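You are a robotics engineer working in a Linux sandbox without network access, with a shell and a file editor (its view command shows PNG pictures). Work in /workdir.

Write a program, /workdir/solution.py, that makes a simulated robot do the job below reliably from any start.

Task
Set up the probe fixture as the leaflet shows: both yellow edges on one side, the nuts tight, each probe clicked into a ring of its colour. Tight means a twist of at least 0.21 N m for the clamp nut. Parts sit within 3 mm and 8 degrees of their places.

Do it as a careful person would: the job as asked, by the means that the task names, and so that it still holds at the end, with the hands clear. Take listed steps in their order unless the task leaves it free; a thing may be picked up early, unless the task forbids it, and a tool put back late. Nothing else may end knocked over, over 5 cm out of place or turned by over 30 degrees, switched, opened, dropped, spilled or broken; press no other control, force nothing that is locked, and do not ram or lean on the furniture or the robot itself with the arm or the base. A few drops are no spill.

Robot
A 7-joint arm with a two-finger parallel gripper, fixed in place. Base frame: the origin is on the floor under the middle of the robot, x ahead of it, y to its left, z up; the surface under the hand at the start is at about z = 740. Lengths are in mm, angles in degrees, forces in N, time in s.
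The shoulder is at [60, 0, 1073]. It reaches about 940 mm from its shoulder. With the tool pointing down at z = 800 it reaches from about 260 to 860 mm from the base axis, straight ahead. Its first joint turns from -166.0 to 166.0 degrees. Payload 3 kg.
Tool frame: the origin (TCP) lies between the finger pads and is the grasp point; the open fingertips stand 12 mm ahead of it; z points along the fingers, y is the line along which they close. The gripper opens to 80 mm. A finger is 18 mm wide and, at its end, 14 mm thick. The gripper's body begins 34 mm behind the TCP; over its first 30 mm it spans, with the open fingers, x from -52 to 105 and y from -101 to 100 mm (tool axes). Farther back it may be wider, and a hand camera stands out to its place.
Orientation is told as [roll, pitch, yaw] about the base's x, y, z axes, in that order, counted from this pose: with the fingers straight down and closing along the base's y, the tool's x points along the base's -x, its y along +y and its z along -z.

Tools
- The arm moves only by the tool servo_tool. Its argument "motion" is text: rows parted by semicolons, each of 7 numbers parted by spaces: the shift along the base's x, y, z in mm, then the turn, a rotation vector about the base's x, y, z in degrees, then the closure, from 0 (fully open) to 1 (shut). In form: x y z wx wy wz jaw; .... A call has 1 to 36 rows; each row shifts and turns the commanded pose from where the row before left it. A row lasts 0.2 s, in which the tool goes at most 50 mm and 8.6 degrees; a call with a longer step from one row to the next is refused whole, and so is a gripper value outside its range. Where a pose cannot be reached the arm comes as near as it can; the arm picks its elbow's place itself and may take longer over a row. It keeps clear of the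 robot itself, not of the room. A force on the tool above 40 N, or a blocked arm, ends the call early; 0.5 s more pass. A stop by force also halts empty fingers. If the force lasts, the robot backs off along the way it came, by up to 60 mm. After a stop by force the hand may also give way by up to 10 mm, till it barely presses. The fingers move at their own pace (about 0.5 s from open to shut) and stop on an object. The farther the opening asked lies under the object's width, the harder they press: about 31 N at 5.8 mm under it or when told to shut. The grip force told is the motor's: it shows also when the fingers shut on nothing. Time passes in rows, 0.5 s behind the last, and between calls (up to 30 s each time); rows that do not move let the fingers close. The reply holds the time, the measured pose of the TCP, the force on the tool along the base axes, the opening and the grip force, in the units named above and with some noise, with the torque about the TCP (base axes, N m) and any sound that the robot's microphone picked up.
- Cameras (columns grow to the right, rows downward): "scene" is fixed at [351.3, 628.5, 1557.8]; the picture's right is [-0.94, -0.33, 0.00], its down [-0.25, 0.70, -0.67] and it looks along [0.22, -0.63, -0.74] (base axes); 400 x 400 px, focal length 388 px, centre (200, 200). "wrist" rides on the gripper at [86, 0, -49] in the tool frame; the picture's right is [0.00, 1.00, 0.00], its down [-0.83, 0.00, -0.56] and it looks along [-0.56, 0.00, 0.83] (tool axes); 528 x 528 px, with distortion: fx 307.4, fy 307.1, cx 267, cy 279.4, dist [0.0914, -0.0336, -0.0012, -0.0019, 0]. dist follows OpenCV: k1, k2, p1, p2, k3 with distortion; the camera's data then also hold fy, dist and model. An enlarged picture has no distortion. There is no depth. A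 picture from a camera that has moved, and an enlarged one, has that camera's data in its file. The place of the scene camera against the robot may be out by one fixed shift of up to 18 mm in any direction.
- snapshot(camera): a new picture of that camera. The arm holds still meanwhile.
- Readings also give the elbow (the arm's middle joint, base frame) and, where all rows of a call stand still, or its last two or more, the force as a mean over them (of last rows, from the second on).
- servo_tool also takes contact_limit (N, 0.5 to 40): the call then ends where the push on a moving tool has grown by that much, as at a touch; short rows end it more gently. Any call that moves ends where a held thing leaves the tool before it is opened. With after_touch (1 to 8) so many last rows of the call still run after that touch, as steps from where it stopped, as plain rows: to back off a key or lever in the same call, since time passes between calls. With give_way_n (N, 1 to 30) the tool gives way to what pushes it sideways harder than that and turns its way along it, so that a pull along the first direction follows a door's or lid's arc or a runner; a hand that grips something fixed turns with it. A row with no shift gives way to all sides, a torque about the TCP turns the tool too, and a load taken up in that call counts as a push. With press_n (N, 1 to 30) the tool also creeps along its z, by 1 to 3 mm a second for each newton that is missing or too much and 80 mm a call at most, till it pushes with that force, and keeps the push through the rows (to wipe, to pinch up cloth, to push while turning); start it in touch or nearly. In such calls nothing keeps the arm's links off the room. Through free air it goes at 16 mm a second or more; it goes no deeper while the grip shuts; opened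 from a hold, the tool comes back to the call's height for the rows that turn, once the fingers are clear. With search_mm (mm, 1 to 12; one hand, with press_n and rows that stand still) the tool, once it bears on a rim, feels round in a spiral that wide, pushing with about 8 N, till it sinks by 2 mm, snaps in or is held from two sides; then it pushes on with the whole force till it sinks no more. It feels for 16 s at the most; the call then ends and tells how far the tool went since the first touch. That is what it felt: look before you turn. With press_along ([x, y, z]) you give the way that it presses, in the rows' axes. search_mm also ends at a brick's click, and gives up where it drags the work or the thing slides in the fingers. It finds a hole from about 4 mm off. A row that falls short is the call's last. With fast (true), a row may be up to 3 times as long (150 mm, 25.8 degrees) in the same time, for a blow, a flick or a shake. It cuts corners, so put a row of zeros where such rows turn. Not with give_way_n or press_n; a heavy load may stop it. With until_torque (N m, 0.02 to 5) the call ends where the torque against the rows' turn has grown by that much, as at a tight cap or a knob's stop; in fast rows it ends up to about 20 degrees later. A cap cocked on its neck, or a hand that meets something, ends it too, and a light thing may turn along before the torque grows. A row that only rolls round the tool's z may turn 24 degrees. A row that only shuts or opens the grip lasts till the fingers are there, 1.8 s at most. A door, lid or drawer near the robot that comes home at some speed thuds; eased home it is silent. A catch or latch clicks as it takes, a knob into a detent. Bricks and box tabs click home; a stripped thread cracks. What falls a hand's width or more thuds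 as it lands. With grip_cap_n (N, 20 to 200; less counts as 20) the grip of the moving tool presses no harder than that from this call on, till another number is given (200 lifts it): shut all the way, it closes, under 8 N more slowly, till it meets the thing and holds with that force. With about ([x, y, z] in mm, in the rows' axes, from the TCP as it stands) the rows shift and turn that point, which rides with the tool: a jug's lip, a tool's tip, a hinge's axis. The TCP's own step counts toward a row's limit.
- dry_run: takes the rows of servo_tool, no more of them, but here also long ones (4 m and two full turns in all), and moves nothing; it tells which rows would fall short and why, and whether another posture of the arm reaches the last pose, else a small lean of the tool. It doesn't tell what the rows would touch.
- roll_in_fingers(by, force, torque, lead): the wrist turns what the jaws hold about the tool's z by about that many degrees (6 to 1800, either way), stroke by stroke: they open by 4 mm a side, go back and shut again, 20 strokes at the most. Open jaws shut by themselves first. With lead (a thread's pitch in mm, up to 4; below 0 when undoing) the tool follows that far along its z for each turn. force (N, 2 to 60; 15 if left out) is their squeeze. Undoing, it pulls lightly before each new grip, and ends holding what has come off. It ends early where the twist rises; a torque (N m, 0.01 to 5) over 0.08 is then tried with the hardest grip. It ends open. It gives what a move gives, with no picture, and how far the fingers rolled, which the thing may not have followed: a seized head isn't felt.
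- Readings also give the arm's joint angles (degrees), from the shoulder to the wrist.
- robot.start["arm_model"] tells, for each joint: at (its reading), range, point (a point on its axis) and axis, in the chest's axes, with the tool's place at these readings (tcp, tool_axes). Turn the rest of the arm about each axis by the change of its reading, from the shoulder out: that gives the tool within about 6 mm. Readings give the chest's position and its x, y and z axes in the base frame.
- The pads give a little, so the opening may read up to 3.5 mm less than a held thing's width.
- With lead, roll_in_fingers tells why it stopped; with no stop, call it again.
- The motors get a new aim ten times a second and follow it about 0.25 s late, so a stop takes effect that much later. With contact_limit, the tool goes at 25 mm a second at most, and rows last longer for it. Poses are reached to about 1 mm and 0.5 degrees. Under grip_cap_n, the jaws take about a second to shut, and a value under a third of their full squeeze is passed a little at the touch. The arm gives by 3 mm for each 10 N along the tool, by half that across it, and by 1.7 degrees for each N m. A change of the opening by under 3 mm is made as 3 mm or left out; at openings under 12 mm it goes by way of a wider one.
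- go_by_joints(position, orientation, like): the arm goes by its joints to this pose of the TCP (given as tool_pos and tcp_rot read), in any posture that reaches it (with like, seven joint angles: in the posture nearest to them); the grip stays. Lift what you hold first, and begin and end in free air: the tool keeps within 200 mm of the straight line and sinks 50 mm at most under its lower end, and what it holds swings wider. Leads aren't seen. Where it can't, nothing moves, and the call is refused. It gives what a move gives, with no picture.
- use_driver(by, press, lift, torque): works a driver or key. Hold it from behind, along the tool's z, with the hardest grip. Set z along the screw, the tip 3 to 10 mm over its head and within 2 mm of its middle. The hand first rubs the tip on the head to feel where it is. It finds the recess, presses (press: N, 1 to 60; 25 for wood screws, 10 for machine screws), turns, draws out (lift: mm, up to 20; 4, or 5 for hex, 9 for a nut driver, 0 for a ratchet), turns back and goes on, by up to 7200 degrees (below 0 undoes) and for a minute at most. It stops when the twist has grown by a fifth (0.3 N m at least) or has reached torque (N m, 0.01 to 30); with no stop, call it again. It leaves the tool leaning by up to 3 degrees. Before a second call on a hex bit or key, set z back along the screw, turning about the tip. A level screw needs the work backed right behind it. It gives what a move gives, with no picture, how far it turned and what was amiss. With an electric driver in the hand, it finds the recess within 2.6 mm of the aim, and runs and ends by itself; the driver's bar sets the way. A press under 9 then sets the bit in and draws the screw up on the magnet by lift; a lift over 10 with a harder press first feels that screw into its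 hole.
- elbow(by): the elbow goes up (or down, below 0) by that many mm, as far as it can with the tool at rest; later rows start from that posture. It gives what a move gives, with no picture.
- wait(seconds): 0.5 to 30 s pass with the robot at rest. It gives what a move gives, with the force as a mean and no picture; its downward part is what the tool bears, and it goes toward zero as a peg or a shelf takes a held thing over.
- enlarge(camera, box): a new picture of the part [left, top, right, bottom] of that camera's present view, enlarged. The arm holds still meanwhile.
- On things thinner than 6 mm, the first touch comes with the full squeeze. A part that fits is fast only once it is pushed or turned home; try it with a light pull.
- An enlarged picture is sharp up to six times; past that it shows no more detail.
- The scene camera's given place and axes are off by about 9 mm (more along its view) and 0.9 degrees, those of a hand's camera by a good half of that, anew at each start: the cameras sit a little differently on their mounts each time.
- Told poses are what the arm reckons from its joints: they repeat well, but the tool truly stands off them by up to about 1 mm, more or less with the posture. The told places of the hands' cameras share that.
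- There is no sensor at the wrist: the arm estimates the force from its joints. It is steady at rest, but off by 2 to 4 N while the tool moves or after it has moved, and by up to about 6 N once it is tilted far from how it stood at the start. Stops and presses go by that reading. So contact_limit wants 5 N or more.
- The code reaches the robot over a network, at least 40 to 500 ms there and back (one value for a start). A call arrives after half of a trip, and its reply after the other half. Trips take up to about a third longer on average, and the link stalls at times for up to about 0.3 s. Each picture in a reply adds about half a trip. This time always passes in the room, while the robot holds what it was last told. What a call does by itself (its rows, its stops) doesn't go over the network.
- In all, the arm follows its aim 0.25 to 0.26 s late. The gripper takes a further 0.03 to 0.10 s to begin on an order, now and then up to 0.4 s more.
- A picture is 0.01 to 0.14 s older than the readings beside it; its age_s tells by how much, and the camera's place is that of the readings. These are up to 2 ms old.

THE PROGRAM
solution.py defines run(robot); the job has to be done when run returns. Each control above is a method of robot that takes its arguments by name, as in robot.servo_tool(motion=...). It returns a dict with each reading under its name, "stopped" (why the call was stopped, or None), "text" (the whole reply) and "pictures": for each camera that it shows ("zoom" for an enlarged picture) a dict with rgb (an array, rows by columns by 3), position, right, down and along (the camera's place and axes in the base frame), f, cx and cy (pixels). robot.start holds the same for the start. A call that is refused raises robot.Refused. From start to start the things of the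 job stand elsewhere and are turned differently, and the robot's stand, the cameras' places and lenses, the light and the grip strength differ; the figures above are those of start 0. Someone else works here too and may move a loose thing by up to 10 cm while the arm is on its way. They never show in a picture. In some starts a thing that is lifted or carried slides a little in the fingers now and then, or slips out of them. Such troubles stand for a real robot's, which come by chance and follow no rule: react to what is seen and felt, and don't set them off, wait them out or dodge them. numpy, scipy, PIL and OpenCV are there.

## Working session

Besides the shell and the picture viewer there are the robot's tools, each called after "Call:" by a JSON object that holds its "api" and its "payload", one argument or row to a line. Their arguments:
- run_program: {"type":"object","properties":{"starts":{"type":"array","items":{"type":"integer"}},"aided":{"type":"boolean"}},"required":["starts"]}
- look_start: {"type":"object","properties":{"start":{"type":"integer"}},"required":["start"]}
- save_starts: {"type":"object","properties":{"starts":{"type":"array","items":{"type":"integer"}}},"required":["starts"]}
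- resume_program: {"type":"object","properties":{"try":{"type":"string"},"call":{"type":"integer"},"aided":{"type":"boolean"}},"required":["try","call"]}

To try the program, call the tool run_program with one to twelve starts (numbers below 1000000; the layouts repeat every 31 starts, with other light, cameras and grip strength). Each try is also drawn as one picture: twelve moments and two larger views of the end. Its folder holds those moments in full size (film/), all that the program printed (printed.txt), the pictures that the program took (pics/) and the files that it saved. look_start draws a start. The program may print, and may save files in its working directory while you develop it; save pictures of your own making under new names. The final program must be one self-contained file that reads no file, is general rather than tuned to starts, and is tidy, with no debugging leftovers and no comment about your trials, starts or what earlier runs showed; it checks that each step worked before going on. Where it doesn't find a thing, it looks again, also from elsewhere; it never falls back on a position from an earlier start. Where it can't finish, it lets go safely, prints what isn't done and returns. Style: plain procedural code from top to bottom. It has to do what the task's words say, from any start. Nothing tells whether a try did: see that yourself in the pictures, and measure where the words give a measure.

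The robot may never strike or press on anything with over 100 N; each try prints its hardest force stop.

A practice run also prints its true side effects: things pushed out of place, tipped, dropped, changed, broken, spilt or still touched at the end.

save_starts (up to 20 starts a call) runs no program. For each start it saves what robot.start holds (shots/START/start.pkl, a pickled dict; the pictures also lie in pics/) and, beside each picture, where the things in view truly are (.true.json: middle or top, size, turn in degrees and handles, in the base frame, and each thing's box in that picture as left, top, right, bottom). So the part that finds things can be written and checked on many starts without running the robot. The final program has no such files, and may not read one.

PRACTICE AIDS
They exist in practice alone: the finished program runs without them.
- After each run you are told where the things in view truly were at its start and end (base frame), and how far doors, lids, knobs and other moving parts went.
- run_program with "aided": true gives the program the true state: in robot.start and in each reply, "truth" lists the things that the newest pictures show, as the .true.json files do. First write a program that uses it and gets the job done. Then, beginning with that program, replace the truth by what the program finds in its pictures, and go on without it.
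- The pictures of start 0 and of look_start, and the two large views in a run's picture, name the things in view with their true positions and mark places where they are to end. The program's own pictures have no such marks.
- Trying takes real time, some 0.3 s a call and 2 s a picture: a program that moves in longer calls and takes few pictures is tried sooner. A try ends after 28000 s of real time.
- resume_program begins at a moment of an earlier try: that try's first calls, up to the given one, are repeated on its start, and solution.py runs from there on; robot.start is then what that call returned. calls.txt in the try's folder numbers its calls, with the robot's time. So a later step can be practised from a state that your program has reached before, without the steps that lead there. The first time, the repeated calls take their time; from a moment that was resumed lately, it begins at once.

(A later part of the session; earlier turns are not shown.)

```bash
cd /workdir && cat src/00_head.py src/10_geom.py src/20_parts.py src/30_arm.py
```

```text
"""Sets up the probe fixture as its leaflet shows."""

from collections import Counter, namedtuple
from functools import lru_cache
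from itertools import product
from types import SimpleNamespace

import cv2
import numpy as np
from scipy.spatial.distance import cdist
from scipy.spatial.transform import Rotation

# ---------------------------------------------------------------- geometry

X, Y, Z = np.eye(3)
DOWN = np.diag([-1.0, 1.0, -1.0])


def unit(v):
    v = np.asarray(v, float)
    return v / (np.linalg.norm(v, axis=-1, keepdims=True) + 1e-12)


def turn(vector):
    """Rotation matrix of a rotation vector in degrees."""
    return cv2.Rodrigues(np.radians(np.asarray(vector, float)))[0]


def turn_between(a, b):
    """Rotation vector, in degrees, that takes the axes a to the axes b."""
    return Rotation.from_matrix(b[:3, :3] @ a[:3, :3].T).as_rotvec(degrees=True)


def angle(a, b):
    return float(np.degrees(np.arccos(np.clip(unit(a) @ unit(b), -1, 1))))


def bearing(v):
    return float(np.degrees(np.arctan2(v[1], v[0])))


def frame(place=(0, 0, 0), axes=np.eye(3)):
    T = np.eye(4)
    T[:3, :3], T[:3, 3] = axes, place
    return T


def flat_frame(x, y, z, yaw):
    return frame((x, y, z), turn(Z * yaw))


def axis_frame(place, axis):
    """A frame whose z is the given axis and whose y is level."""
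    axis = unit(axis)
    side = unit(np.cross(Z, axis)) if abs(axis[2]) < 0.9999 else unit(np.cross(axis, X))
    return frame(place, np.column_stack([np.cross(side, axis), side, axis]))


def inverse(T):
    return frame(-T[:3, :3].T @ T[:3, 3], T[:3, :3].T)


def carry(T, points):
    return np.asarray(points, float) @ T[:3, :3].T + T[:3, 3]


def shifted(T, by):
    return frame(T[:3, 3] + by, T[:3, :3])


def nudged(T, step):
    """T shifted by step[:3] and turned about its own origin by step[3:]."""
    return frame(T[:3, 3] + step[:3], turn(step[3:]) @ T[:3, :3])


# ---------------------------------------------------------------- solids

Solid = namedtuple("Solid", "round colour middle half")


def block(colour, xs, ys, zs):
    span = np.sort(np.array([xs, ys, zs], float))
    return Solid(False, colour, span.mean(1), (span[:, 1] - span[:, 0]) / 2)


def rod(colour, radius, zs, x=0.0, y=0.0):
    return Solid(True, colour, np.array([x, y, np.mean(zs)]),
                 np.array([radius, radius, abs(zs[1] - zs[0]) / 2]))


def disc(colour, radius, z, x=0.0, y=0.0):
    """A round mark, or the mouth of a hole, on a face at height z."""
    return rod(colour, radius, (z - 0.02, z + 0.02), x, y)


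def distance_to(solid, points):
    """Signed distance of points from a solid."""
    q = points - solid.middle
    if solid.round:
        q = np.stack([np.hypot(q[..., 0], q[..., 1]), q[..., 2]], -1)
    q = np.abs(q) - solid.half[-q.shape[-1]:]
    return np.linalg.norm(np.maximum(q, 0), axis=-1) + np.minimum(q.max(-1), 0)


def entry(solid, eye, points, grow=0.0):
    """Where the rays from eye (0) through points (1) enter a solid; inf if they miss it."""
    o, d, half = eye - solid.middle, points - eye, solid.half + grow
    d = np.where(np.abs(d) < 1e-9, 1e-9, d)
    a, b = (-half - o) / d, (half - o) / d
    near, far = np.minimum(a, b), np.maximum(a, b)
    if solid.round:
        dd = d[:, 0] ** 2 + d[:, 1] ** 2
        mid = -(d[:, :2] @ o[:2]) / dd
        reach = mid ** 2 - (o[:2] @ o[:2] - half[0] ** 2) / dd
        root = np.where(reach > 0, np.sqrt(np.abs(reach)), -1.0)
        near[:, 0], far[:, 0] = mid - root, mid + root
    near, far = near.max(1), far.min(1)
    return np.where((near < far) & (far > 0), near, np.inf)


def hidden(solids, eye, points, grow):
    covered = np.zeros(len(points), bool)
    for solid in solids:
        if solid.half.min() > 0.3:
            covered |= entry(solid, eye, points, grow) < 1
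    return covered


def spread(half, step):
    count = max(1, int(round(2 * half / step)))
    return ((np.arange(count) + 0.5) / count * 2 - 1) * half


def solid_edges(solid, eye, step):
    """Points on a solid's edges and on its outline as seen from eye, and their directions."""
    points, ways = [], []
    half = solid.half
    ends = [(-h, h) if h > 0.3 else (0.0,) for h in half]
    if solid.round:
        a = spread(np.pi, min(step / half[0], 0.5))
        radial = np.column_stack([np.cos(a), np.sin(a), 0 * a])
        for z in ends[2]:
            points.append(radial * half[0] + Z * z)
            ways.append(np.cross(Z, radial))
        to_eye = eye - solid.middle
        away = np.hypot(to_eye[0], to_eye[1])
        if half[2] > 0.3 and away > 1.5 * half[0]:
            for side in (-1, 1):
                a = np.arctan2(to_eye[1], to_eye[0]) + side * np.arccos(half[0] / away)
                along = spread(half[2], step)[:, None] * Z
                points.append(along + half[0] * np.array([np.cos(a), np.sin(a), 0]))
                ways.append(np.tile(Z, (len(along), 1)))
    else:
        axes = np.eye(3)
        for i in np.flatnonzero(half > 0.3):
            j, k = (i + 1) % 3, (i + 2) % 3
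            along = spread(half[i], step)[:, None] * axes[i]
            for a, b in product(ends[j], ends[k]):
                points.append(along + a * axes[j] + b * axes[k])
                ways.append(np.tile(axes[i], (len(along), 1)))
    return np.vstack(points) + solid.middle, np.vstack(ways)


def visible_edges(solids, eye, step):
    """The edges of a model that an eye sees, in the model's own frame."""
    points, ways = [], []
    for solid in solids:
        if solid.colour:
            p, w = solid_edges(solid, eye, step)
            keep = np.ones(len(p), bool)
            for other in solids:
                if other is not solid and other.colour == solid.colour:
                    keep &= distance_to(other, p) > 0.1
            points.append(p[keep])
            ways.append(w[keep])
    points, ways = np.vstack(points), np.vstack(ways)
    seen = ~hidden(solids, eye, points, -0.15) & (np.abs(np.sum(unit(points - eye) * ways, 1)) < 0.95)
    return points[seen], ways[seen]

# ---------------------------------------------------------------- the things of the job
# Each has its origin in the middle of its foot and its z upward, as it stands in the fixture.
# The base's x runs from left to right and its yellow edge is at -y.

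SIDES = (-1, 1)
POST_X, POST_TOP, DOWEL_X, DOWEL_TOP, DECK = 86.0, 110.0, 54.5, 26.0, 14.0
PLATE_FOOT, PLATE_TOP, PIN_LENGTH, PROBE_LENGTH, BOARD_TOP = 84.0, 94.0, 19.0, 45.0, 8.0
RINGS = [("grey", -33, 18), ("black", -33, 0), ("brown", -33, -18),
         ("grey", 33, 18), ("black", 33, 0), ("brown", 33, -18),
         ("blue", 0, 14), ("red", 0, -14)]
SOCKETS = list(product((-84, -28, 28, 84), (-86, -24)))
BOARD = [block("board", (-119.5, 119.5), (-139.5, 139.5), (0, BOARD_TOP)),
         block("label", (-60, 60), (-135, -124), (7.98, 8.02))]

MODELS = {
    "base": [block("steel", (-104.4, 104.4), (-54, 54), (0, DECK)),
             block("yellow", (-60, 60), (-55.25, -47.9), (2.4, DECK + 0.5)),
             block("label", (-55.1, 55.1), (42.1, 52.4), (DECK + 0.1, DECK + 0.14))]
    + [rod("post", 3.9, (DECK, POST_TOP - 2), s * POST_X) for s in SIDES]
    + [rod("dowel", 2.4, (DECK, DOWEL_TOP - 0.5), s * DOWEL_X, t * 22) for s in SIDES for t in SIDES],
    "board": BOARD,
    "nest board": BOARD
    + [block("white", (x - 5, x + 5), (60, 136), (8, 20)) for x in (-60, 60)]
    + [rod("white", 3.5, (8, 22), x, 5) for x in (-87, -31)],
    "probe board": BOARD
    + [rod("white", 8, (8, 28), x, y) for x, y in SOCKETS]
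    + [disc("hole", 2.4, 28, x, y) for x, y in SOCKETS],
    "leaflet": [block("paper", (-210, 210), (0, 300), (-0.04, 0)),
                block("steel", (60.5, 191), (11, 79.5), (0, 0.04)),
                block("tan", (63, 188.5), (27.5, 63), (0.1, 0.14)),
                block(None, (-212, 212), (-3, 302), (-200, -0.2))],
    "jaw": [block("white", (-10, 10), (-37, 37), (0, 20))]
    + [block("white", (10, 23.7), (s * 28.7, s * 36.9), (0.7, 19.2)) for s in SIDES]
    + [disc("hole", 3.5, z, 0, s * 22) for s in SIDES for z in (0, 20)],
    "unit": [block("black", (-43.3, 43.3), (-27.1, 27.1), (0, 36.8)),
             block("grey", (-43.1, 43.1), (-27.5, 27.5), (36.8, 57.4)),
             block("tag", (-32, 32), (-27.7, -27.6), (40, 55))]
    + [disc("brass", 4.6, 59, x, y) for _, x, y in RINGS],
    "tube": [rod("metal", 9, (0, 70)), disc("hole", 4.5, 0), disc("hole", 4.5, 70)],
    "plate": [block("tan", (-100, 100), (-28, 28), (0, 10))]
    + [disc("hole", 4.45, 10, s * POST_X) for s in SIDES]
    + [disc(colour, 8.35, 10, x, y) for colour, x, y in RINGS]
    + [disc("core", 3.85, 10.01, x, y) for _, x, y in RINGS],
    "nut": [rod("brass", 14, (6, 17)), rod("brass", 8.4, (0, 6)),
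            disc("hole", 4.3, 0), disc("hole", 4.3, 17)],
    "probe": [rod("body", 6, (PIN_LENGTH, 42.2)), disc("body", 6, 42.2), rod("body", 5, (42.2, PROBE_LENGTH)),
              disc("brass", 2.5, PROBE_LENGTH), rod("brass", 2, (2.3, PIN_LENGTH)), rod("brass", 0.9, (0.2, 2.3))],
    "pads": [block("pad", xs, np.multiply(s, ys), zs) for s in SIDES for xs, ys, zs in (
        ((9, 9), (49.4, 49.4), (-4, 10)), ((9, 9), (42, 47.5), (9.9, 9.9)), ((-9, -9), (41, 46), (-5.5, -5.5)),
        ((-7, 7), (48, 48), (-5.5, -5.5)), ((-9, -9), (40, 40), (-5, 0)))],
}
MIDDLES = {"jaw": (3, 0, 10), "unit": (0, 0, 29), "tube": (0, 0, 35), "plate": (0, 0, 5),
           "nut": (0, 0, 10), "probe": (0, 0, 29)}
ROUND = ("tube", "nut", "probe")

# ---------------------------------------------------------------- the arm

UPPER_ARM, FOREARM, FOREARM_BEND, WRIST_OFFSET, HAND_LENGTH = 326.6, 392.8, 12.1, 88.0, 207.0
WRIST_RADIUS, WRIST_BULGE, FULL_OPENING = 58.0, 75.0, 80.0
HAND_BODY = [block(None, (-24, 24), (-102, 102), (-55, -34)),
             block(None, (-33, 33), (-102, 102), (-160, -55)),
             block(None, (-53, -30), (-18, 18), (-87, -45)),
             block(None, (30, 78), (-8, 8), (-103, -70)),
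             block(None, (76, 104), (-15, 15), (-89, -52)),
             block(None, (104, 116), (-15, 15), (-82, -60)),
             rod(None, 50, (-255, -105))]

S = SimpleNamespace()


class Trouble(Exception):
    """A step did not go as it should."""


def keep(reply):
    if "tool_pos" in reply:
        S.reading = reply
    return reply


def told_hand():
    axes = Rotation.from_euler("xyz", S.reading["tcp_rot"], degrees=True).as_matrix() @ DOWN
    return frame(S.reading["tool_pos"], axes)


def hand():
    """The tool's pose in the frame in which the hand camera measures."""
    return nudged(told_hand(), S.reading_offset)


def outward(place):
    return bearing(place - S.shoulder)


def distance_out(place):
    return np.hypot(*(place - S.shoulder)[:2])


def attitude(yaw, lean=(0, 0, 0)):
    return turn(lean) @ turn(Z * yaw) @ DOWN


def yaw_and_lean(T, twist):
    """Splits a pose's axes; the yaw is counted so that the last joint stands near twist."""
    lean = unit(np.cross(-Z, T[:3, 2])) * angle(-Z, T[:3, 2])
    yaw = bearing((turn(-lean) @ T[:3, :3] @ DOWN)[:, 0])
    return yaw + 360 * round((outward(T[:3, 3]) + twist - yaw) / 360), lean


def posture(T):
    """The easiest way for the arm to hold a pose: its strain (inf if there is none) and the last joint's twist."""
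    x, y, z = T[:3, :3].T
    twist = np.tile(np.arange(-106.0, 197.0, 3.0), 2)
    branch = np.repeat([-1, 1], len(twist) // 2)
    crank = np.outer(np.cos(np.radians(twist)), x) + np.outer(np.sin(np.radians(twist)), y)
    wrist = T[:3, 3] - HAND_LENGTH * z + WRIST_OFFSET * crank
    span = np.linalg.norm(wrist - S.shoulder, axis=1)
    line = unit(wrist - S.shoulder)
    below = unit(line * line[:, 2:] - Z)
    aside = np.cross(line, below)
    hinge = np.cross(z, crank)
    bend = np.arccos(np.clip((span ** 2 + FOREARM ** 2 - UPPER_ARM ** 2) / (2 * span * FOREARM), -1, 1))
    bend += np.radians(FOREARM_BEND)
    a, b, c = (np.sum(v * hinge, 1) for v in (below, aside, line))
    ratio = -c / np.tan(bend) / (np.hypot(a, b) + 1e-9)
    swing = np.arctan2(b, a) + branch * np.arccos(np.clip(ratio, -1, 1))
    swing = (swing + np.pi) % (2 * np.pi) - np.pi
    across = below * np.cos(swing)[:, None] + aside * np.sin(swing)[:, None]
    forearm = line * np.cos(bend)[:, None] + across * np.sin(bend)[:, None]
    flex = np.degrees(np.arctan2(-np.sum(forearm * crank, 1), forearm @ z))
    roll = np.degrees(np.arccos(np.clip(np.sum(np.cross(line, across) * hinge, 1), -1, 1)))
    strain = (np.abs(swing) + np.maximum(span - 690, 0) / 20 + np.maximum(5 - flex, 0) / 25
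              + np.maximum(roll - 90, 0) / 60 + np.maximum(np.abs(twist - 45) - 130, 0) / 40
              + np.maximum(330 - np.linalg.norm((wrist - S.shoulder)[:, :2], axis=1), 0) / 150)
    able = ((np.abs(ratio) <= 1) & (span < 714) & (span > 240) & (flex > -22) & (flex < 160)
            & (roll < 140) & (np.abs(swing) < 1.1))
    strain = np.where(able, strain, np.inf)
    best = strain.argmin()
    return strain[best], twist[best]


def skirting(start, goal, count):
    """Places on the straight line between two poses, but not too near the robot."""
    places = np.linspace(start[:3, 3], goal[:3, 3], count + 1)
    radial = (places - S.shoulder) * [1, 1, 0]
    out = np.linalg.norm(radial, axis=1, keepdims=True)
    return places + unit(radial) * np.maximum(min(out[0, 0], out[-1, 0], 400) - out, 0)


def way(poses, step=40.0, swing=8.0):
    """Poses, a row apart, that lead from the hand's pose through the given ones, with a rest at each."""
    at = hand()
    yaw, lean = yaw_and_lean(at, -S.reading["joint angles"][6])
    path = [at]
    for goal in poses:
        if np.allclose(goal, at):
            continue
        path += path[-1:] if len(path) > 1 else []
        strain, twist = posture(goal)
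        if not np.isfinite(strain) or np.linalg.norm(turn_between(at, goal)) < 20:
            twist = yaw - outward(at[:3, 3])
        goal_yaw, goal_lean = yaw_and_lean(goal, twist)
        turning = abs(goal_yaw - yaw) + np.linalg.norm(goal_lean - lean)
        length = 50 * np.linalg.norm(np.diff(skirting(at, goal, 50), axis=0), axis=1).max()
        count = int(max(length / step, turning / swing)) + 1
        for place, k in zip(skirting(at, goal, count)[1:], np.arange(1, count + 1) / count):
            path.append(frame(place, attitude(yaw + k * (goal_yaw - yaw), lean + k * (goal_lean - lean))))
        at, yaw, lean = goal, goal_yaw, goal_lean
    return path if len(path) > 1 else path * 2


def rows(path):
    closure = 1 - S.opening / FULL_OPENING
    steps = [[*(b[:3, 3] - a[:3, 3]), *turn_between(a, b), closure] for a, b in zip(path, path[1:])]
    return ";".join(" ".join(f"{value:.4f}" for value in step) for step in steps)


def follow(path, **options):
    for first in range(0, len(path) - 1, 36):
        reply = keep(S.robot.servo_tool(motion=rows(path[first:first + 37]), **options))
        if reply["stopped"]:
            break
    return reply


def move(*poses, step=40.0, swing=8.0, **options):
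    return follow(way(poses, step, swing), **options)


def stay(count=1, **options):
    return follow([np.eye(4)] * (count + 1), **options)


def set_fingers(opening):
    S.opening = float(np.clip(opening, 0, FULL_OPENING))
    stay()
    return S.reading["gripper_width"]


def finger_solids(opening, play=0.0):
    return [block(None, (-half, half), (s * opening / 2, s * (opening / 2 + play + thick)), zs)
            for s in SIDES for half, thick, zs in ((9, 15, (-7, 12)), (10, 21, (-15, -7)), (11, 28, (-34, -15)))]
```

```bash
cd /workdir && cat src/40_camera.py src/50_detect.py src/55_room.py
```

```text
# ---------------------------------------------------------------- the hand camera

MOUNT = frame((86.0, 0.0, -48.6), np.column_stack([Y, turn(Y * -34.22) @ -X, turn(Y * -34.22) @ Z]))


def make_view(picture):
    axes = Rotation.from_matrix(np.column_stack([picture[k] for k in ("right", "down", "along")]))
    image = cv2.GaussianBlur(picture["rgb"].astype(np.float32), (0, 0), 0.9)
    told = frame(picture["position"], axes.as_matrix()) @ frame(-Z * S.told_ahead)
    centre = np.subtract([picture["cx"], picture["cy"]], 0.5)
    return SimpleNamespace(image=image, told=told, f=picture["f"], centre=centre,
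                           opening=S.reading["gripper_width"], told_hand=told_hand())


def camera(view):
    return view.told @ S.mount_error


def hand_in(view):
    return view.told @ inverse(MOUNT)


def project(view, points):
    q = carry(inverse(camera(view)), points)
    return q[..., :2] / np.maximum(q[..., 2:], 1.0) * view.f + view.centre


def in_picture(view, pixels, border=2.0):
    return ((pixels > border) & (pixels < len(view.image) - 1 - border)).all(-1)


def sample(image, pixels):
    return cv2.remap(image, np.asarray(pixels, np.float32), None, cv2.INTER_LINEAR,
                     borderMode=cv2.BORDER_REPLICATE)


def take(points=None):
    """An enlarged picture that holds the given points, or the whole field of the camera."""
    lens, size = S.lens, len(S.lens["rgb"])
    corner, side = np.zeros(2), size
    if points is not None:
        q = carry(inverse(hand() @ MOUNT @ S.mount_error), points)
        pixels = np.clip(q[:, :2] / np.maximum(q[:, 2:], 1.0) * lens["f"] + [lens["cx"], lens["cy"]], 0, size)
        side = np.clip(np.ptp(pixels, axis=0).max(), size / 6, size)
        corner = np.clip((pixels.min(0) + pixels.max(0) - side) / 2, 0, size - side)
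    left, top, side = int(corner[0]), int(corner[1]), int(side)
    view = make_view(S.robot.enlarge(camera="wrist", box=[left, top, left + side, top + side])["pictures"]["zoom"])
    seen, told = hand_in(view), told_hand()
    S.reading_offset = np.concatenate([seen[:3, 3] - told[:3, 3], turn_between(told, seen)])
    return view


def around(place, radius):
    return place + radius * np.vstack([np.eye(3), -np.eye(3), unit([[s, t, 0] for s in SIDES for t in SIDES])])


def viewpoint(place, distance, heading, slant, off_fingers):
    """The hand's pose for looking at a place along a heading, slant degrees off the plumb line."""
    axes = turn(Z * heading) @ turn(Y * (off_fingers - slant)) @ DOWN
    ray = turn(Y * -off_fingers) @ Z
    return frame(place - axes @ (MOUNT[:3, 3] + distance * ray), axes)


# ---------------------------------------------------------------- fitting models to pictures

def covered(models, eye, points):
    """Which points are hidden from an eye by some models, each with its pose."""
    lost = np.zeros(len(points), bool)
    for solids, pose in models:
        back = inverse(pose)
        lost |= hidden(solids, carry(back, eye), carry(back, points), -0.3 if solids[0].colour else 0.7)
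    return lost


def unobstructed(view, points, others):
    """Which points the camera sees past the fingers and the other things."""
    return ~covered([(finger_solids(view.opening), hand_in(view))] + others, camera(view)[:3, 3], points)


def contrast(change, colour):
    """A change of colour, in which a change of hue counts for more than mere shading."""
    colour = colour + 8
    shading = colour * (np.sum(change * colour, -1) / np.sum(colour * colour, -1))[..., None]
    return shading + 3 * (change - shading)


def edge_maps(image):
    """Twelve maps of how strongly edges of each direction show in a picture."""
    down, right = (contrast(cv2.Sobel(image, cv2.CV_32F, k, 1 - k) / 4, image) for k in (0, 1))
    cos2, sin2 = np.sum(down ** 2 - right ** 2, -1), np.sum(2 * down * right, -1)
    power = np.hypot(cos2, sin2) + 1e-6
    strength = power / (power + 16.0 ** 2)
    agree = [np.maximum((cos2 * np.cos(a) + sin2 * np.sin(a)) / power, 0) for a in np.arange(12) * np.pi / 6]
    return [(strength * a ** 2).astype(np.float32) for a in agree]


def edge_bin(along):
    """Which of the twelve maps holds edges that run this way (rows, columns)."""
    return np.round(np.arctan2(along[:, 0], -along[:, 1]) * 12 / np.pi).astype(int) % 12


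def best_shift(view, pixels, along, roam):
    """The shift of an outline, up to roam pixels, that lays it best on the picture's edges."""
    shrink = min(1.0, 8 / roam)
    small = cv2.resize(view.image, None, fx=shrink, fy=shrink, interpolation=cv2.INTER_AREA)
    cells = np.round((pixels[:, ::-1] + 0.5) * shrink - 0.5).astype(int).clip(0, len(small) - 1)
    maps = np.pad(np.array(edge_maps(small)), ((0, 0), (8, 8), (8, 8)))
    score = sum(maps[k, i:i + 17, j:j + 17] for k, (i, j) in zip(edge_bin(along[:, ::-1]), cells))
    away = np.hypot(*np.mgrid[-8:9, -8:9]) / (roam * shrink)
    score = cv2.GaussianBlur(score, (0, 0), 0.7) * (1 - 0.15 * away ** 2) * (away < 1.2)
    return (np.array(np.unravel_index(score.argmax(), score.shape))[::-1] - 8) / shrink


def match_edges(view, solids, pose, reach, others, roam):
    """Seeks the picture's edge within reach (mm) of each edge point of a model.

    The whole outline is first shifted by up to roam (mm). Gives the points, the normals of the planes
    through the lens and the edges found, and how clear each edge is, from 0 to 1.
    """
    eye = camera(view)[:3, 3]
    size = max(2 * s.half.max() for s in solids)
    points, ways = visible_edges(solids, carry(inverse(pose), eye), np.clip(size / 35, 1.0, 4.0))
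    world = carry(pose, points)
    scale = view.f / np.linalg.norm(carry(pose, solids[0].middle) - eye)
    span = np.clip(reach * scale, 2.0, 45.0)
    pixels = project(view, world)
    seen = in_picture(view, pixels, 4) & (solids is MODELS["pads"] or unobstructed(view, world, others))
    if seen.sum() < 8:
        return np.zeros((0, 3)), np.zeros((0, 3)), np.zeros(0)
    points, pixels = points[seen], pixels[seen]
    along = unit(project(view, carry(pose, points + 0.1 * ways[seen])) - pixels)
    if roam:
        pixels = pixels + best_shift(view, pixels, along, roam * scale)
    across = along[:, ::-1] * [1, -1]
    offsets = np.arange(-span - 5, span + 5.1, 0.5)
    line = pixels[:, None] + across[:, None] * offsets[:, None]
    profile = np.mean([sample(view.image, line + k * along[:, None]) for k in (-2, 0, 2)], 0)
    change, shading = profile[:, 10:-6] - profile[:, 6:-10], (profile[:, 16:] - profile[:, :-16]) / 4
    slope, crisp = (np.linalg.norm(contrast(c, profile[:, 8:-8]), axis=2) for c in (change, change - shading))
    offsets, crisp = offsets[8:-8], np.minimum(slope, 2.2 * crisp)
    peak = (slope[:, 1:-1] >= slope[:, 2:]) & (slope[:, 1:-1] > slope[:, :-2])
    merit = peak * np.minimum(crisp[:, 1:-1], 120) ** 0.75 * np.exp(-(offsets[1:-1] / span) ** 2)
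    best, row = merit.argmax(1) + 1, np.arange(len(points))
    before, top, after = (slope[row, best + k] for k in (-1, 0, 1))
    offset = offsets[best] + 0.25 * np.clip((before - after) / np.minimum(before - 2 * top + after, -1e-6), -1, 1)
    found = (pixels + across * offset[:, None] - view.centre) / view.f
    normals = unit(np.column_stack([across, -np.sum(across * found, 1)]))
    return points, normals, np.clip((crisp[row, best] - 5) / 14, 0, 1) * (merit.max(1) > 0)


def fit(kind, pose, views, slack, reaches, others=(), roam=0.0, mount_slack=(0,) * 6):
    """Moves a model till its edges lie on those in the pictures.

    slack tells how far the pose may be out: three shifts and three turns, in the world's axes
    or as a 6 x n matrix of ways to move. Gives the pose and the share of the edges that were met.
    """
    solids = MODELS[kind]
    middle = frame(solids[0].middle)
    pose = pose @ middle
    ways = np.diag(slack) if np.ndim(slack) == 1 else np.asarray(slack)
    count = ways.shape[1]
    mount_ways = np.diag(mount_slack)
    moved = np.zeros(count + 6)
    for reach in reaches:
        matches = [match_edges(view, solids, pose @ inverse(middle), reach, list(others), roam) for view in views]
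        clear = np.concatenate([m[2] for m in matches])
        if len(clear) < 8:
            return pose @ inverse(middle), 0.0
        for bound in np.array([1, 0.3, 0, 0, 0]) * roam + 0.15 + reach / 4:
            misses, slopes = [], []
            for view, (points, normals, _) in zip(views, matches):
                world, lens = carry(pose, points - middle[:3, 3]), camera(view)
                normals = normals @ lens[:3, :3].T
                misses.append(np.sum((world - lens[:3, 3]) * normals, 1))
                of_thing = np.hstack([normals, np.radians(np.cross(world - pose[:3, 3], normals))])
                of_lens = -np.hstack([normals @ lens[:3, :3],
                                      np.radians(np.cross(world - lens[:3, 3], normals)) @ lens[:3, :3]])
                slopes.append(np.hstack([of_thing @ ways, of_lens @ mount_ways]))
            miss, slope = np.concatenate(misses), np.vstack(slopes)
            weight = clear / (1 + (miss / bound) ** 2)
            step = -np.linalg.solve(slope.T @ (slope * weight[:, None]) + np.eye(count + 6),
                                    slope.T @ (miss * weight) + moved)
            moved += step
            pose = nudged(pose, ways @ step[:count])
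            S.mount_error = S.mount_error @ nudged(np.eye(4), mount_ways @ step[count:])
        roam = 0.0
    grain = max(np.linalg.norm(pose[:3, 3] - view.told[:3, 3]) / view.f for view in views)
    met = np.minimum(2 * clear, 1) * np.exp(-(miss / (0.5 + 0.6 * grain)) ** 4)
    return pose @ inverse(middle), float(met.mean())

# ---------------------------------------------------------------- spotting things in a picture
# Colours are told against the table's own: (warmth, greenness, log brightness) and their spreads.

COLOURS = {
    "yellow": ((1.3, 0.3, -0.25), (0.5, 0.25, 0.6)),
    "steel": ((-0.1, 0.0, -0.3), (0.15, 0.1, 0.7)),
    "board": ((-0.84, -0.1, -0.75), (0.25, 0.07, 0.6)),
    "white": ((0.0, -0.005, 0.17), (0.14, 0.08, 0.4)),
    "tan": ((0.32, 0.06, -0.1), (0.14, 0.07, 0.5)),
    "brass": ((0.65, 0.11, -0.35), (0.33, 0.09, 0.7)),
    "hole": ((0.0, 0.0, -1.8), (1.2, 0.35, 1.2)),
    "metal": ((-0.2, -0.035, -0.52), (0.33, 0.09, 0.55)),
    "grey": ((-0.1, -0.02, -0.27), (0.22, 0.08, 0.5)),
    "black": ((-0.06, -0.03, -1.28), (0.25, 0.12, 0.55)),
    "brown": ((0.62, -0.12, -0.88), (0.28, 0.11, 0.6)),
    "blue": ((-1.08, -0.21, -0.6), (0.26, 0.08, 0.55)),
    "red": ((1.22, -0.58, -0.7), (0.45, 0.25, 0.6)),
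}
PROBE_COLOURS = ("grey", "black", "brown", "blue", "red")


def tones(rgb):
    rgb = (rgb + 4) / (S.table_colour + 4)
    red, green, blue = np.moveaxis(rgb, -1, 0)
    light = rgb.mean(-1)
    return np.stack([(red - blue) / light, (green - (red + blue) / 2) / light, np.log(light)], -1).astype(np.float32)


def likeness(tone, colour):
    middle, width = np.float32(COLOURS[colour])
    return 1 / (1 + np.sum(((tone - middle) / width) ** 2, -1) ** 2)


def plain_colour(image):
    """The colour of the table: of the brighter half of a picture, but for the blue boards."""
    pixels = image.reshape(-1, 3)[::7].astype(float)
    grey = pixels[pixels[:, 2] <= max(1.7, np.percentile(pixels[:, 2] / (pixels[:, 0] + 1), 5)) * (pixels[:, 0] + 1)]
    return np.median(grey[grey.sum(1) >= np.median(grey.sum(1))], axis=0)


def on_level(eye, points, height):
    """Where the rays from an eye through points meet a level plane."""
    return eye + (points - eye) * (height - eye[2]) / (points[..., 2:] - eye[2])


def chart(view, middle, half, grain):
    """A picture laid out on the level plane through middle, with maps of its edges by direction."""
    ticks = np.arange(-half, half + grain / 4, grain / 2)
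    grid = middle + np.stack(np.broadcast_arrays(ticks[:, None], ticks[None], 0.0), -1)
    pixels = project(view, grid)
    image = cv2.GaussianBlur(sample(view.image, pixels), (0, 0), 0.6)
    inside = in_picture(view, pixels[::2, ::2])
    cues = {k: cv2.dilate(edges[::2, ::2] * inside, np.ones((3, 3), np.uint8))
            for k, edges in enumerate(edge_maps(image))}
    tone = tones(image[::2, ::2])
    for colour in COLOURS:
        cues[colour] = (likeness(tone, colour) * inside).astype(np.float32)
    return SimpleNamespace(cues=cues, corner=grid[0, 0], grain=grain, middle=middle, eye=camera(view)[:3, 3])


def surface(solids, eye, points):
    """What the rays from an eye through points meet first: the places and their colours."""
    depth = np.array([entry(solid, eye, points) for solid in solids])
    hit = np.isfinite(depth.min(0))
    colours = np.array([solid.colour for solid in solids])[depth.argmin(0)]
    return eye + (points - eye)[hit] * depth.min(0)[hit, None], colours[hit]


def thinned(items, count):
    return items[np.linspace(0, len(items) - 1, min(count, len(items))).astype(int)]


def signature(kind, up, level, band):
    """The edges and colours that a thing shows from above, within a band about a level."""
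    solids = MODELS[kind]
    eye = solids[0].middle + up * 1e5
    points, ways = visible_edges(solids, eye, 1.0)
    near = thinned(np.flatnonzero(np.abs(points @ up - level) <= band), 60)
    sides = axis_frame(np.zeros(3), up)[:3, :2]
    flat = points @ sides
    probes = np.random.default_rng(0).uniform(flat.min(0), flat.max(0), (4000, 2)) @ sides.T
    places, colours = surface(solids, eye, probes)
    inner = np.min(np.linalg.norm((places @ sides)[:, None] - flat, axis=2), 1) > 1.0
    inner &= np.abs(places @ up - level) <= band
    patches = {c: places[inner & (colours == c)][:14] for c in COLOURS if np.any(inner & (colours == c))}
    return points[near], ways[near], patches


def sweep(sheet, sign, poses, centre):
    """For each place on a chart, how well a signature matches in the best of the given poses."""
    points, ways, patches = sign
    size = len(sheet.cues[0])
    pad = int(1.6 * np.linalg.norm(points - centre, axis=1).max() / sheet.grain) + 2
    cues = {key: np.pad(sheet.cues[key], pad) for key in [*range(12), *patches]}
    best, which = np.zeros((size, size), np.float32), np.zeros((size, size), int)

    def total(keys, cells):
        summed = np.zeros((size, size), np.float32)
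        for key, (i, j) in zip(keys, np.clip(np.round(cells).astype(int) + pad, 0, 2 * pad)):
            summed += cues[key][i:i + size, j:j + size]
        return summed / len(cells)

    for index, pose in enumerate(poses):
        placed = shifted(pose, on_level(sheet.eye, sheet.middle, carry(pose, centre)[2]) - carry(pose, centre))

        def cells(p):
            return (on_level(sheet.eye, carry(placed, p), sheet.middle[2]) - sheet.middle)[:, :2] / sheet.grain

        along = cells(points + ways) - cells(points)
        score = total(edge_bin(along), cells(points))
        for colour, places in patches.items():
            score *= (0.1 + 0.9 * total([colour] * len(places), cells(places))) ** (1 / len(patches))
        which[score > best] = index
        best = np.maximum(best, score)
    return best, which


def spot(sheet, kind, up, level, band, poses, count, least):
    """The most likely poses of a thing on a chart: the given poses, moved to where they match."""
    key = (kind, tuple(np.round(up, 2)))
    if key not in S.signatures:
        S.signatures[key] = signature(kind, up, level, band)
    centre = S.signatures[key][0].mean(0)
    best, which = sweep(sheet, S.signatures[key], poses, centre)
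    peaks = np.argwhere((best >= cv2.dilate(best, np.ones((7, 7), np.uint8))) & (best > least))
    found = []
    for i, j in sorted(peaks, key=lambda cell: -best[tuple(cell)])[:count]:
        pose = poses[which[i, j]]
        here = carry(pose, centre)
        there = on_level(sheet.eye, sheet.corner + sheet.grain * np.array([i, j, 0]), here[2])
        found.append((float(best[i, j]), shifted(pose, there - here)))
    return found


def body_colour(tone):
    """The colour of a probe's body, told by its darker part, where there is no sheen."""
    dull = np.median(tone[tone[:, 2] <= np.median(tone[:, 2])], axis=0)
    return min(PROBE_COLOURS, key=lambda colour: np.linalg.norm((dull - COLOURS[colour][0]) * [2, 4, 1]))


def colour_match(kind, pose, views, others=()):
    """How well a thing's faces show their colours, and the colour of a probe's body."""
    spots = np.random.default_rng(0).uniform(-0.6, 0.6, (40, 3))
    tone, colours = np.zeros((0, 3)), np.zeros(0, str)
    for view in views:
        eye = carry(inverse(pose), camera(view)[:3, 3])
        solids = [s for s in MODELS[kind] if s.half.min() > 0.3 or abs(unit(eye - s.middle)[s.half.argmin()]) > 0.25]
        places, names = surface(solids, eye, np.vstack([solid.middle + spots * solid.half for solid in solids]))
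        pixels = project(view, carry(pose, places))
        seen = in_picture(view, pixels) & unobstructed(view, carry(pose, places), list(others))
        tone = np.vstack([tone, tones(sample(view.image, pixels[None])[0])[seen]])
        colours = np.append(colours, names[seen])
    shares = [likeness(tone[colours == c], c).mean() for c in COLOURS if np.sum(colours == c) > 4]
    body = None
    if np.sum(colours == "body") > 4:
        body = body_colour(tone[colours == "body"])
        shares.append(likeness(tone[colours == "body"], body).mean())
    return (float(np.exp(np.mean(np.log(np.add(shares, 0.02))))) if shares else 0.0), body


def turned_about(pose, step, span=360):
    return [frame(axes=turn(Z * yaw)) @ pose for yaw in np.arange(0, span, step)]


def likely_headings():
    """Headings to look along for the fixture, first those where the scene camera sees the blue boards."""
    picture = S.robot.start["pictures"]["scene"]
    S.table_colour = plain_colour(picture["rgb"])
    rows_at, columns_at = np.nonzero(likeness(tones(picture["rgb"].astype(float)), "board") > 0.5)
    rays = (np.outer(columns_at - picture["cx"], picture["right"])
            + np.outer(rows_at - picture["cy"], picture["down"]) + picture["f"] * picture["along"])
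    places = on_level(picture["position"], picture["position"] + rays, S.table)
    area = np.linalg.norm(places - picture["position"], axis=1) ** 3
    area *= np.abs(np.linalg.norm((places - S.shoulder)[:, :2], axis=1) - 680) < 260
    first = float(np.clip(bearing(area @ (places - S.shoulder)), -90, 90))
    return [h for h in first + np.array([0, 35, -35, 70, -70, 105, -105]) if abs(h) < 125]


# ---------------------------------------------------------------- keeping clear of things

def add_thing(kind, pose, colour=None, loose=True, merit=1.0):
    S.things.append(SimpleNamespace(kind=kind, pose=pose, colour=colour, loose=loose, merit=merit))
    return S.things[-1]


def forget(thing):
    S.things = [other for other in S.things if other is not thing]


def middle_of(thing):
    return carry(thing.pose, MIDDLES[thing.kind])


def models_but(*things):
    return [(MODELS[t.kind], t.pose) for t in S.things if all(t is not thing for thing in things)]


def bodies(solids):
    return [solid for solid in solids if solid.half.min() > 0.3]


@lru_cache(None)
def skin(kind):
    """Points on the edges of a thing's blocks and all over the sides of its rods."""
    points = []
    for solid in bodies(MODELS[kind]):
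        if solid.round:
            radius, _, half = solid.half
            ring = spread(np.pi, min(3.0 / radius, 1.0))
            points.append([solid.middle + (radius * np.cos(a), radius * np.sin(a), z)
                           for a in ring for z in np.linspace(-half, half, int(half / 2) + 2)])
        else:
            points += [solid_edges(solid, None, max(3.0, solid.half.max() / 20))[0], corners([solid])]
    return np.vstack(points)


def corners(solids):
    return np.vstack([solid.middle + solid.half * list(product(SIDES, repeat=3)) for solid in solids])


def floor_under(points):
    """The height of the table, or of a board, the base or the mounted plate where one lies under a point."""
    height = np.full(len(points), S.table)
    for thing in S.things:
        if thing.kind in ("base", "nest board", "probe board", "plate") and not thing.loose:
            slab = MODELS[thing.kind][0]
            over = (np.abs(carry(inverse(thing.pose), points)[:, :2]) < slab.half[:2] + 1.5).all(1)
            over &= points[:, 2] > thing.pose[2, 3] - 20
            height[over] = np.maximum(height[over], thing.pose[2, 3] + slab.middle[2] + slab.half[2])
    return height


def surroundings(*left_out):
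    """What the hand must keep clear of: points on all things, and the broad faces apart."""
    things = [t for t in S.things if t.merit > 0.55 and all(t is not thing for thing in left_out)]
    slabs = [(solid, inverse(t.pose)) for t in things if t.kind in ("leaflet", "unit", "plate")
             for solid in bodies(MODELS[t.kind])]
    return np.vstack([np.zeros((1, 3))] + [carry(t.pose, skin(t.kind)) for t in things]), slabs


def gap(solids, pose, scene, enough):
    """The least distance between some solids and the surroundings, counted up to enough."""
    points, slabs = scene
    ends = corners(solids)
    local = carry(inverse(pose), points)
    local = local[((local > ends.min(0) - enough) & (local < ends.max(0) + enough)).all(1)]
    gaps = [distance_to(solid, local).min() for solid in solids if len(local)]
    gaps += [distance_to(slab, carry(back @ pose, ends)).min() for slab, back in slabs]
    return min(gaps + [enough])


def headroom(points):
    return np.min(points[:, 2] - floor_under(points))


def sunken(kind, pose):
    """Whether a thing would stand partly inside the table or something fixed, as no real one can."""
    points = carry(pose, skin(kind)[(kind != "probe") | (skin(kind)[:, 2] >= PIN_LENGTH)])
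    depths = [distance_to(solid, carry(inverse(thing.pose), points))
              for thing in S.things if not thing.loose for solid in bodies(MODELS[thing.kind])]
    return np.mean(np.min(depths + [points[:, 2] - S.table], axis=0) < -2.5) > 0.06


def wrist_gap(pose, twist, scene):
    """How far the arm's wrist, with the bulge at its side, stays from things when it stands near a twist."""
    balls = np.vstack([carry(pose @ flat_frame(0, 0, -HAND_LENGTH, twist + off),
                             [(WRIST_OFFSET, 0, 0), (WRIST_OFFSET, WRIST_BULGE, 0)]) for off in (-25, 0, 25)])
    points, slabs = scene
    gaps = [distance_to(slab, carry(back, balls)).min() for slab, back in slabs]
    return min(*gaps, cdist(points, balls).min(), balls[:, 2].min() - S.table) - WRIST_RADIUS


def lowest(pose):
    """The height of the lowest point of the hand and of what it holds."""
    points = corners(HAND_BODY + finger_solids(FULL_OPENING))
    if S.held:
        points = np.vstack([points, carry(S.grip, skin(S.held.kind))])
    return carry(pose, points)[:, 2].min()


def room(pose, scene, enough):
    """How far the wrist, the hand and what it holds are from the surroundings."""
    free = min(gap(HAND_BODY + finger_solids(S.reading["gripper_width"]), pose, scene, enough),
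               wrist_gap(pose, posture(pose)[1], scene))
    return min(free, gap(bodies(MODELS[S.held.kind]), pose @ S.grip, scene, enough)) if S.held else free


def raised(pose, height):
    return shifted(pose, Z * max(height - pose[2, 3], 0))


def is_at(goal, shift=3.0, swing=2.5):
    return (np.linalg.norm(hand()[:3, 3] - goal[:3, 3]) < shift
            and np.linalg.norm(turn_between(hand(), goal)) < swing)


def crossing(goal):
    """The poses that lead straight up, across at the lowest safe height, and straight down to a pose."""
    scene, start = surroundings(S.held), hand()
    for height in S.table + np.arange(80, 420, 20):
        above, beyond = raised(start, height), raised(goal, height)
        across = [pose for pose in way([above, beyond]) if np.abs(pose - start)[:2].max() > 0.01]
        if all(lowest(pose) > S.table + 85 and room(pose, scene, 20) >= 20 for pose in across):
            return above, beyond, goal
    raise Trouble("there is no free way for the hand")


def travel(goal):
    poses = crossing(goal)
    contorted = abs(S.reading["joint angles"][2]) > 85 and not S.held
    if contorted or "short" in S.robot.dry_run(motion=rows(thinned(np.array(way(poses)), 37)))["text"]:
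        swing_round(goal)
        poses = crossing(goal)
    if not move(*poses)["stopped"] and not is_at(goal):
        move(goal, step=15)
    if not is_at(goal):
        raise Trouble("the arm did not get to its pose")


def swing_round(goal):
    """Changes the arm's posture, high above the table, for a plain one that reaches a pose."""
    def aloft(pose):
        inward = unit((S.shoulder - pose[:3, 3]) * [1, 1, 0]) * (distance_out(pose[:3, 3]) - 480)
        return frame(raised(shifted(pose, inward), S.table + 300)[:3, 3], attitude(yaw_and_lean(pose, 0)[0]))

    move(raised(hand(), S.table + 220), aloft(hand()))
    told = nudged(aloft(goal), -S.reading_offset)
    keep(S.robot.go_by_joints(
        position=told[:3, 3].tolist(), like=[outward(goal[:3, 3]), 5, 0, 115, 0, 60, -float(posture(goal)[1])],
        orientation=Rotation.from_matrix(told[:3, :3] @ DOWN).as_euler("xyz", degrees=True).tolist()))


def standoff(pose, opening):
    """The shift by which the hand best leaves a pose: straight up, or back along the fingers."""
    scene, solids = surroundings(), HAND_BODY + finger_solids(opening)
    return max(Z * 40, pose[:3, 2] * -45, key=lambda by: min(
        gap(solids, shifted(pose, share * by + Z * up), scene, 1.5)
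        for share, up in ((0.2, 0), (0.4, 0), (0.7, 0), (1, 0), (1, 20), (1, 40))))
```

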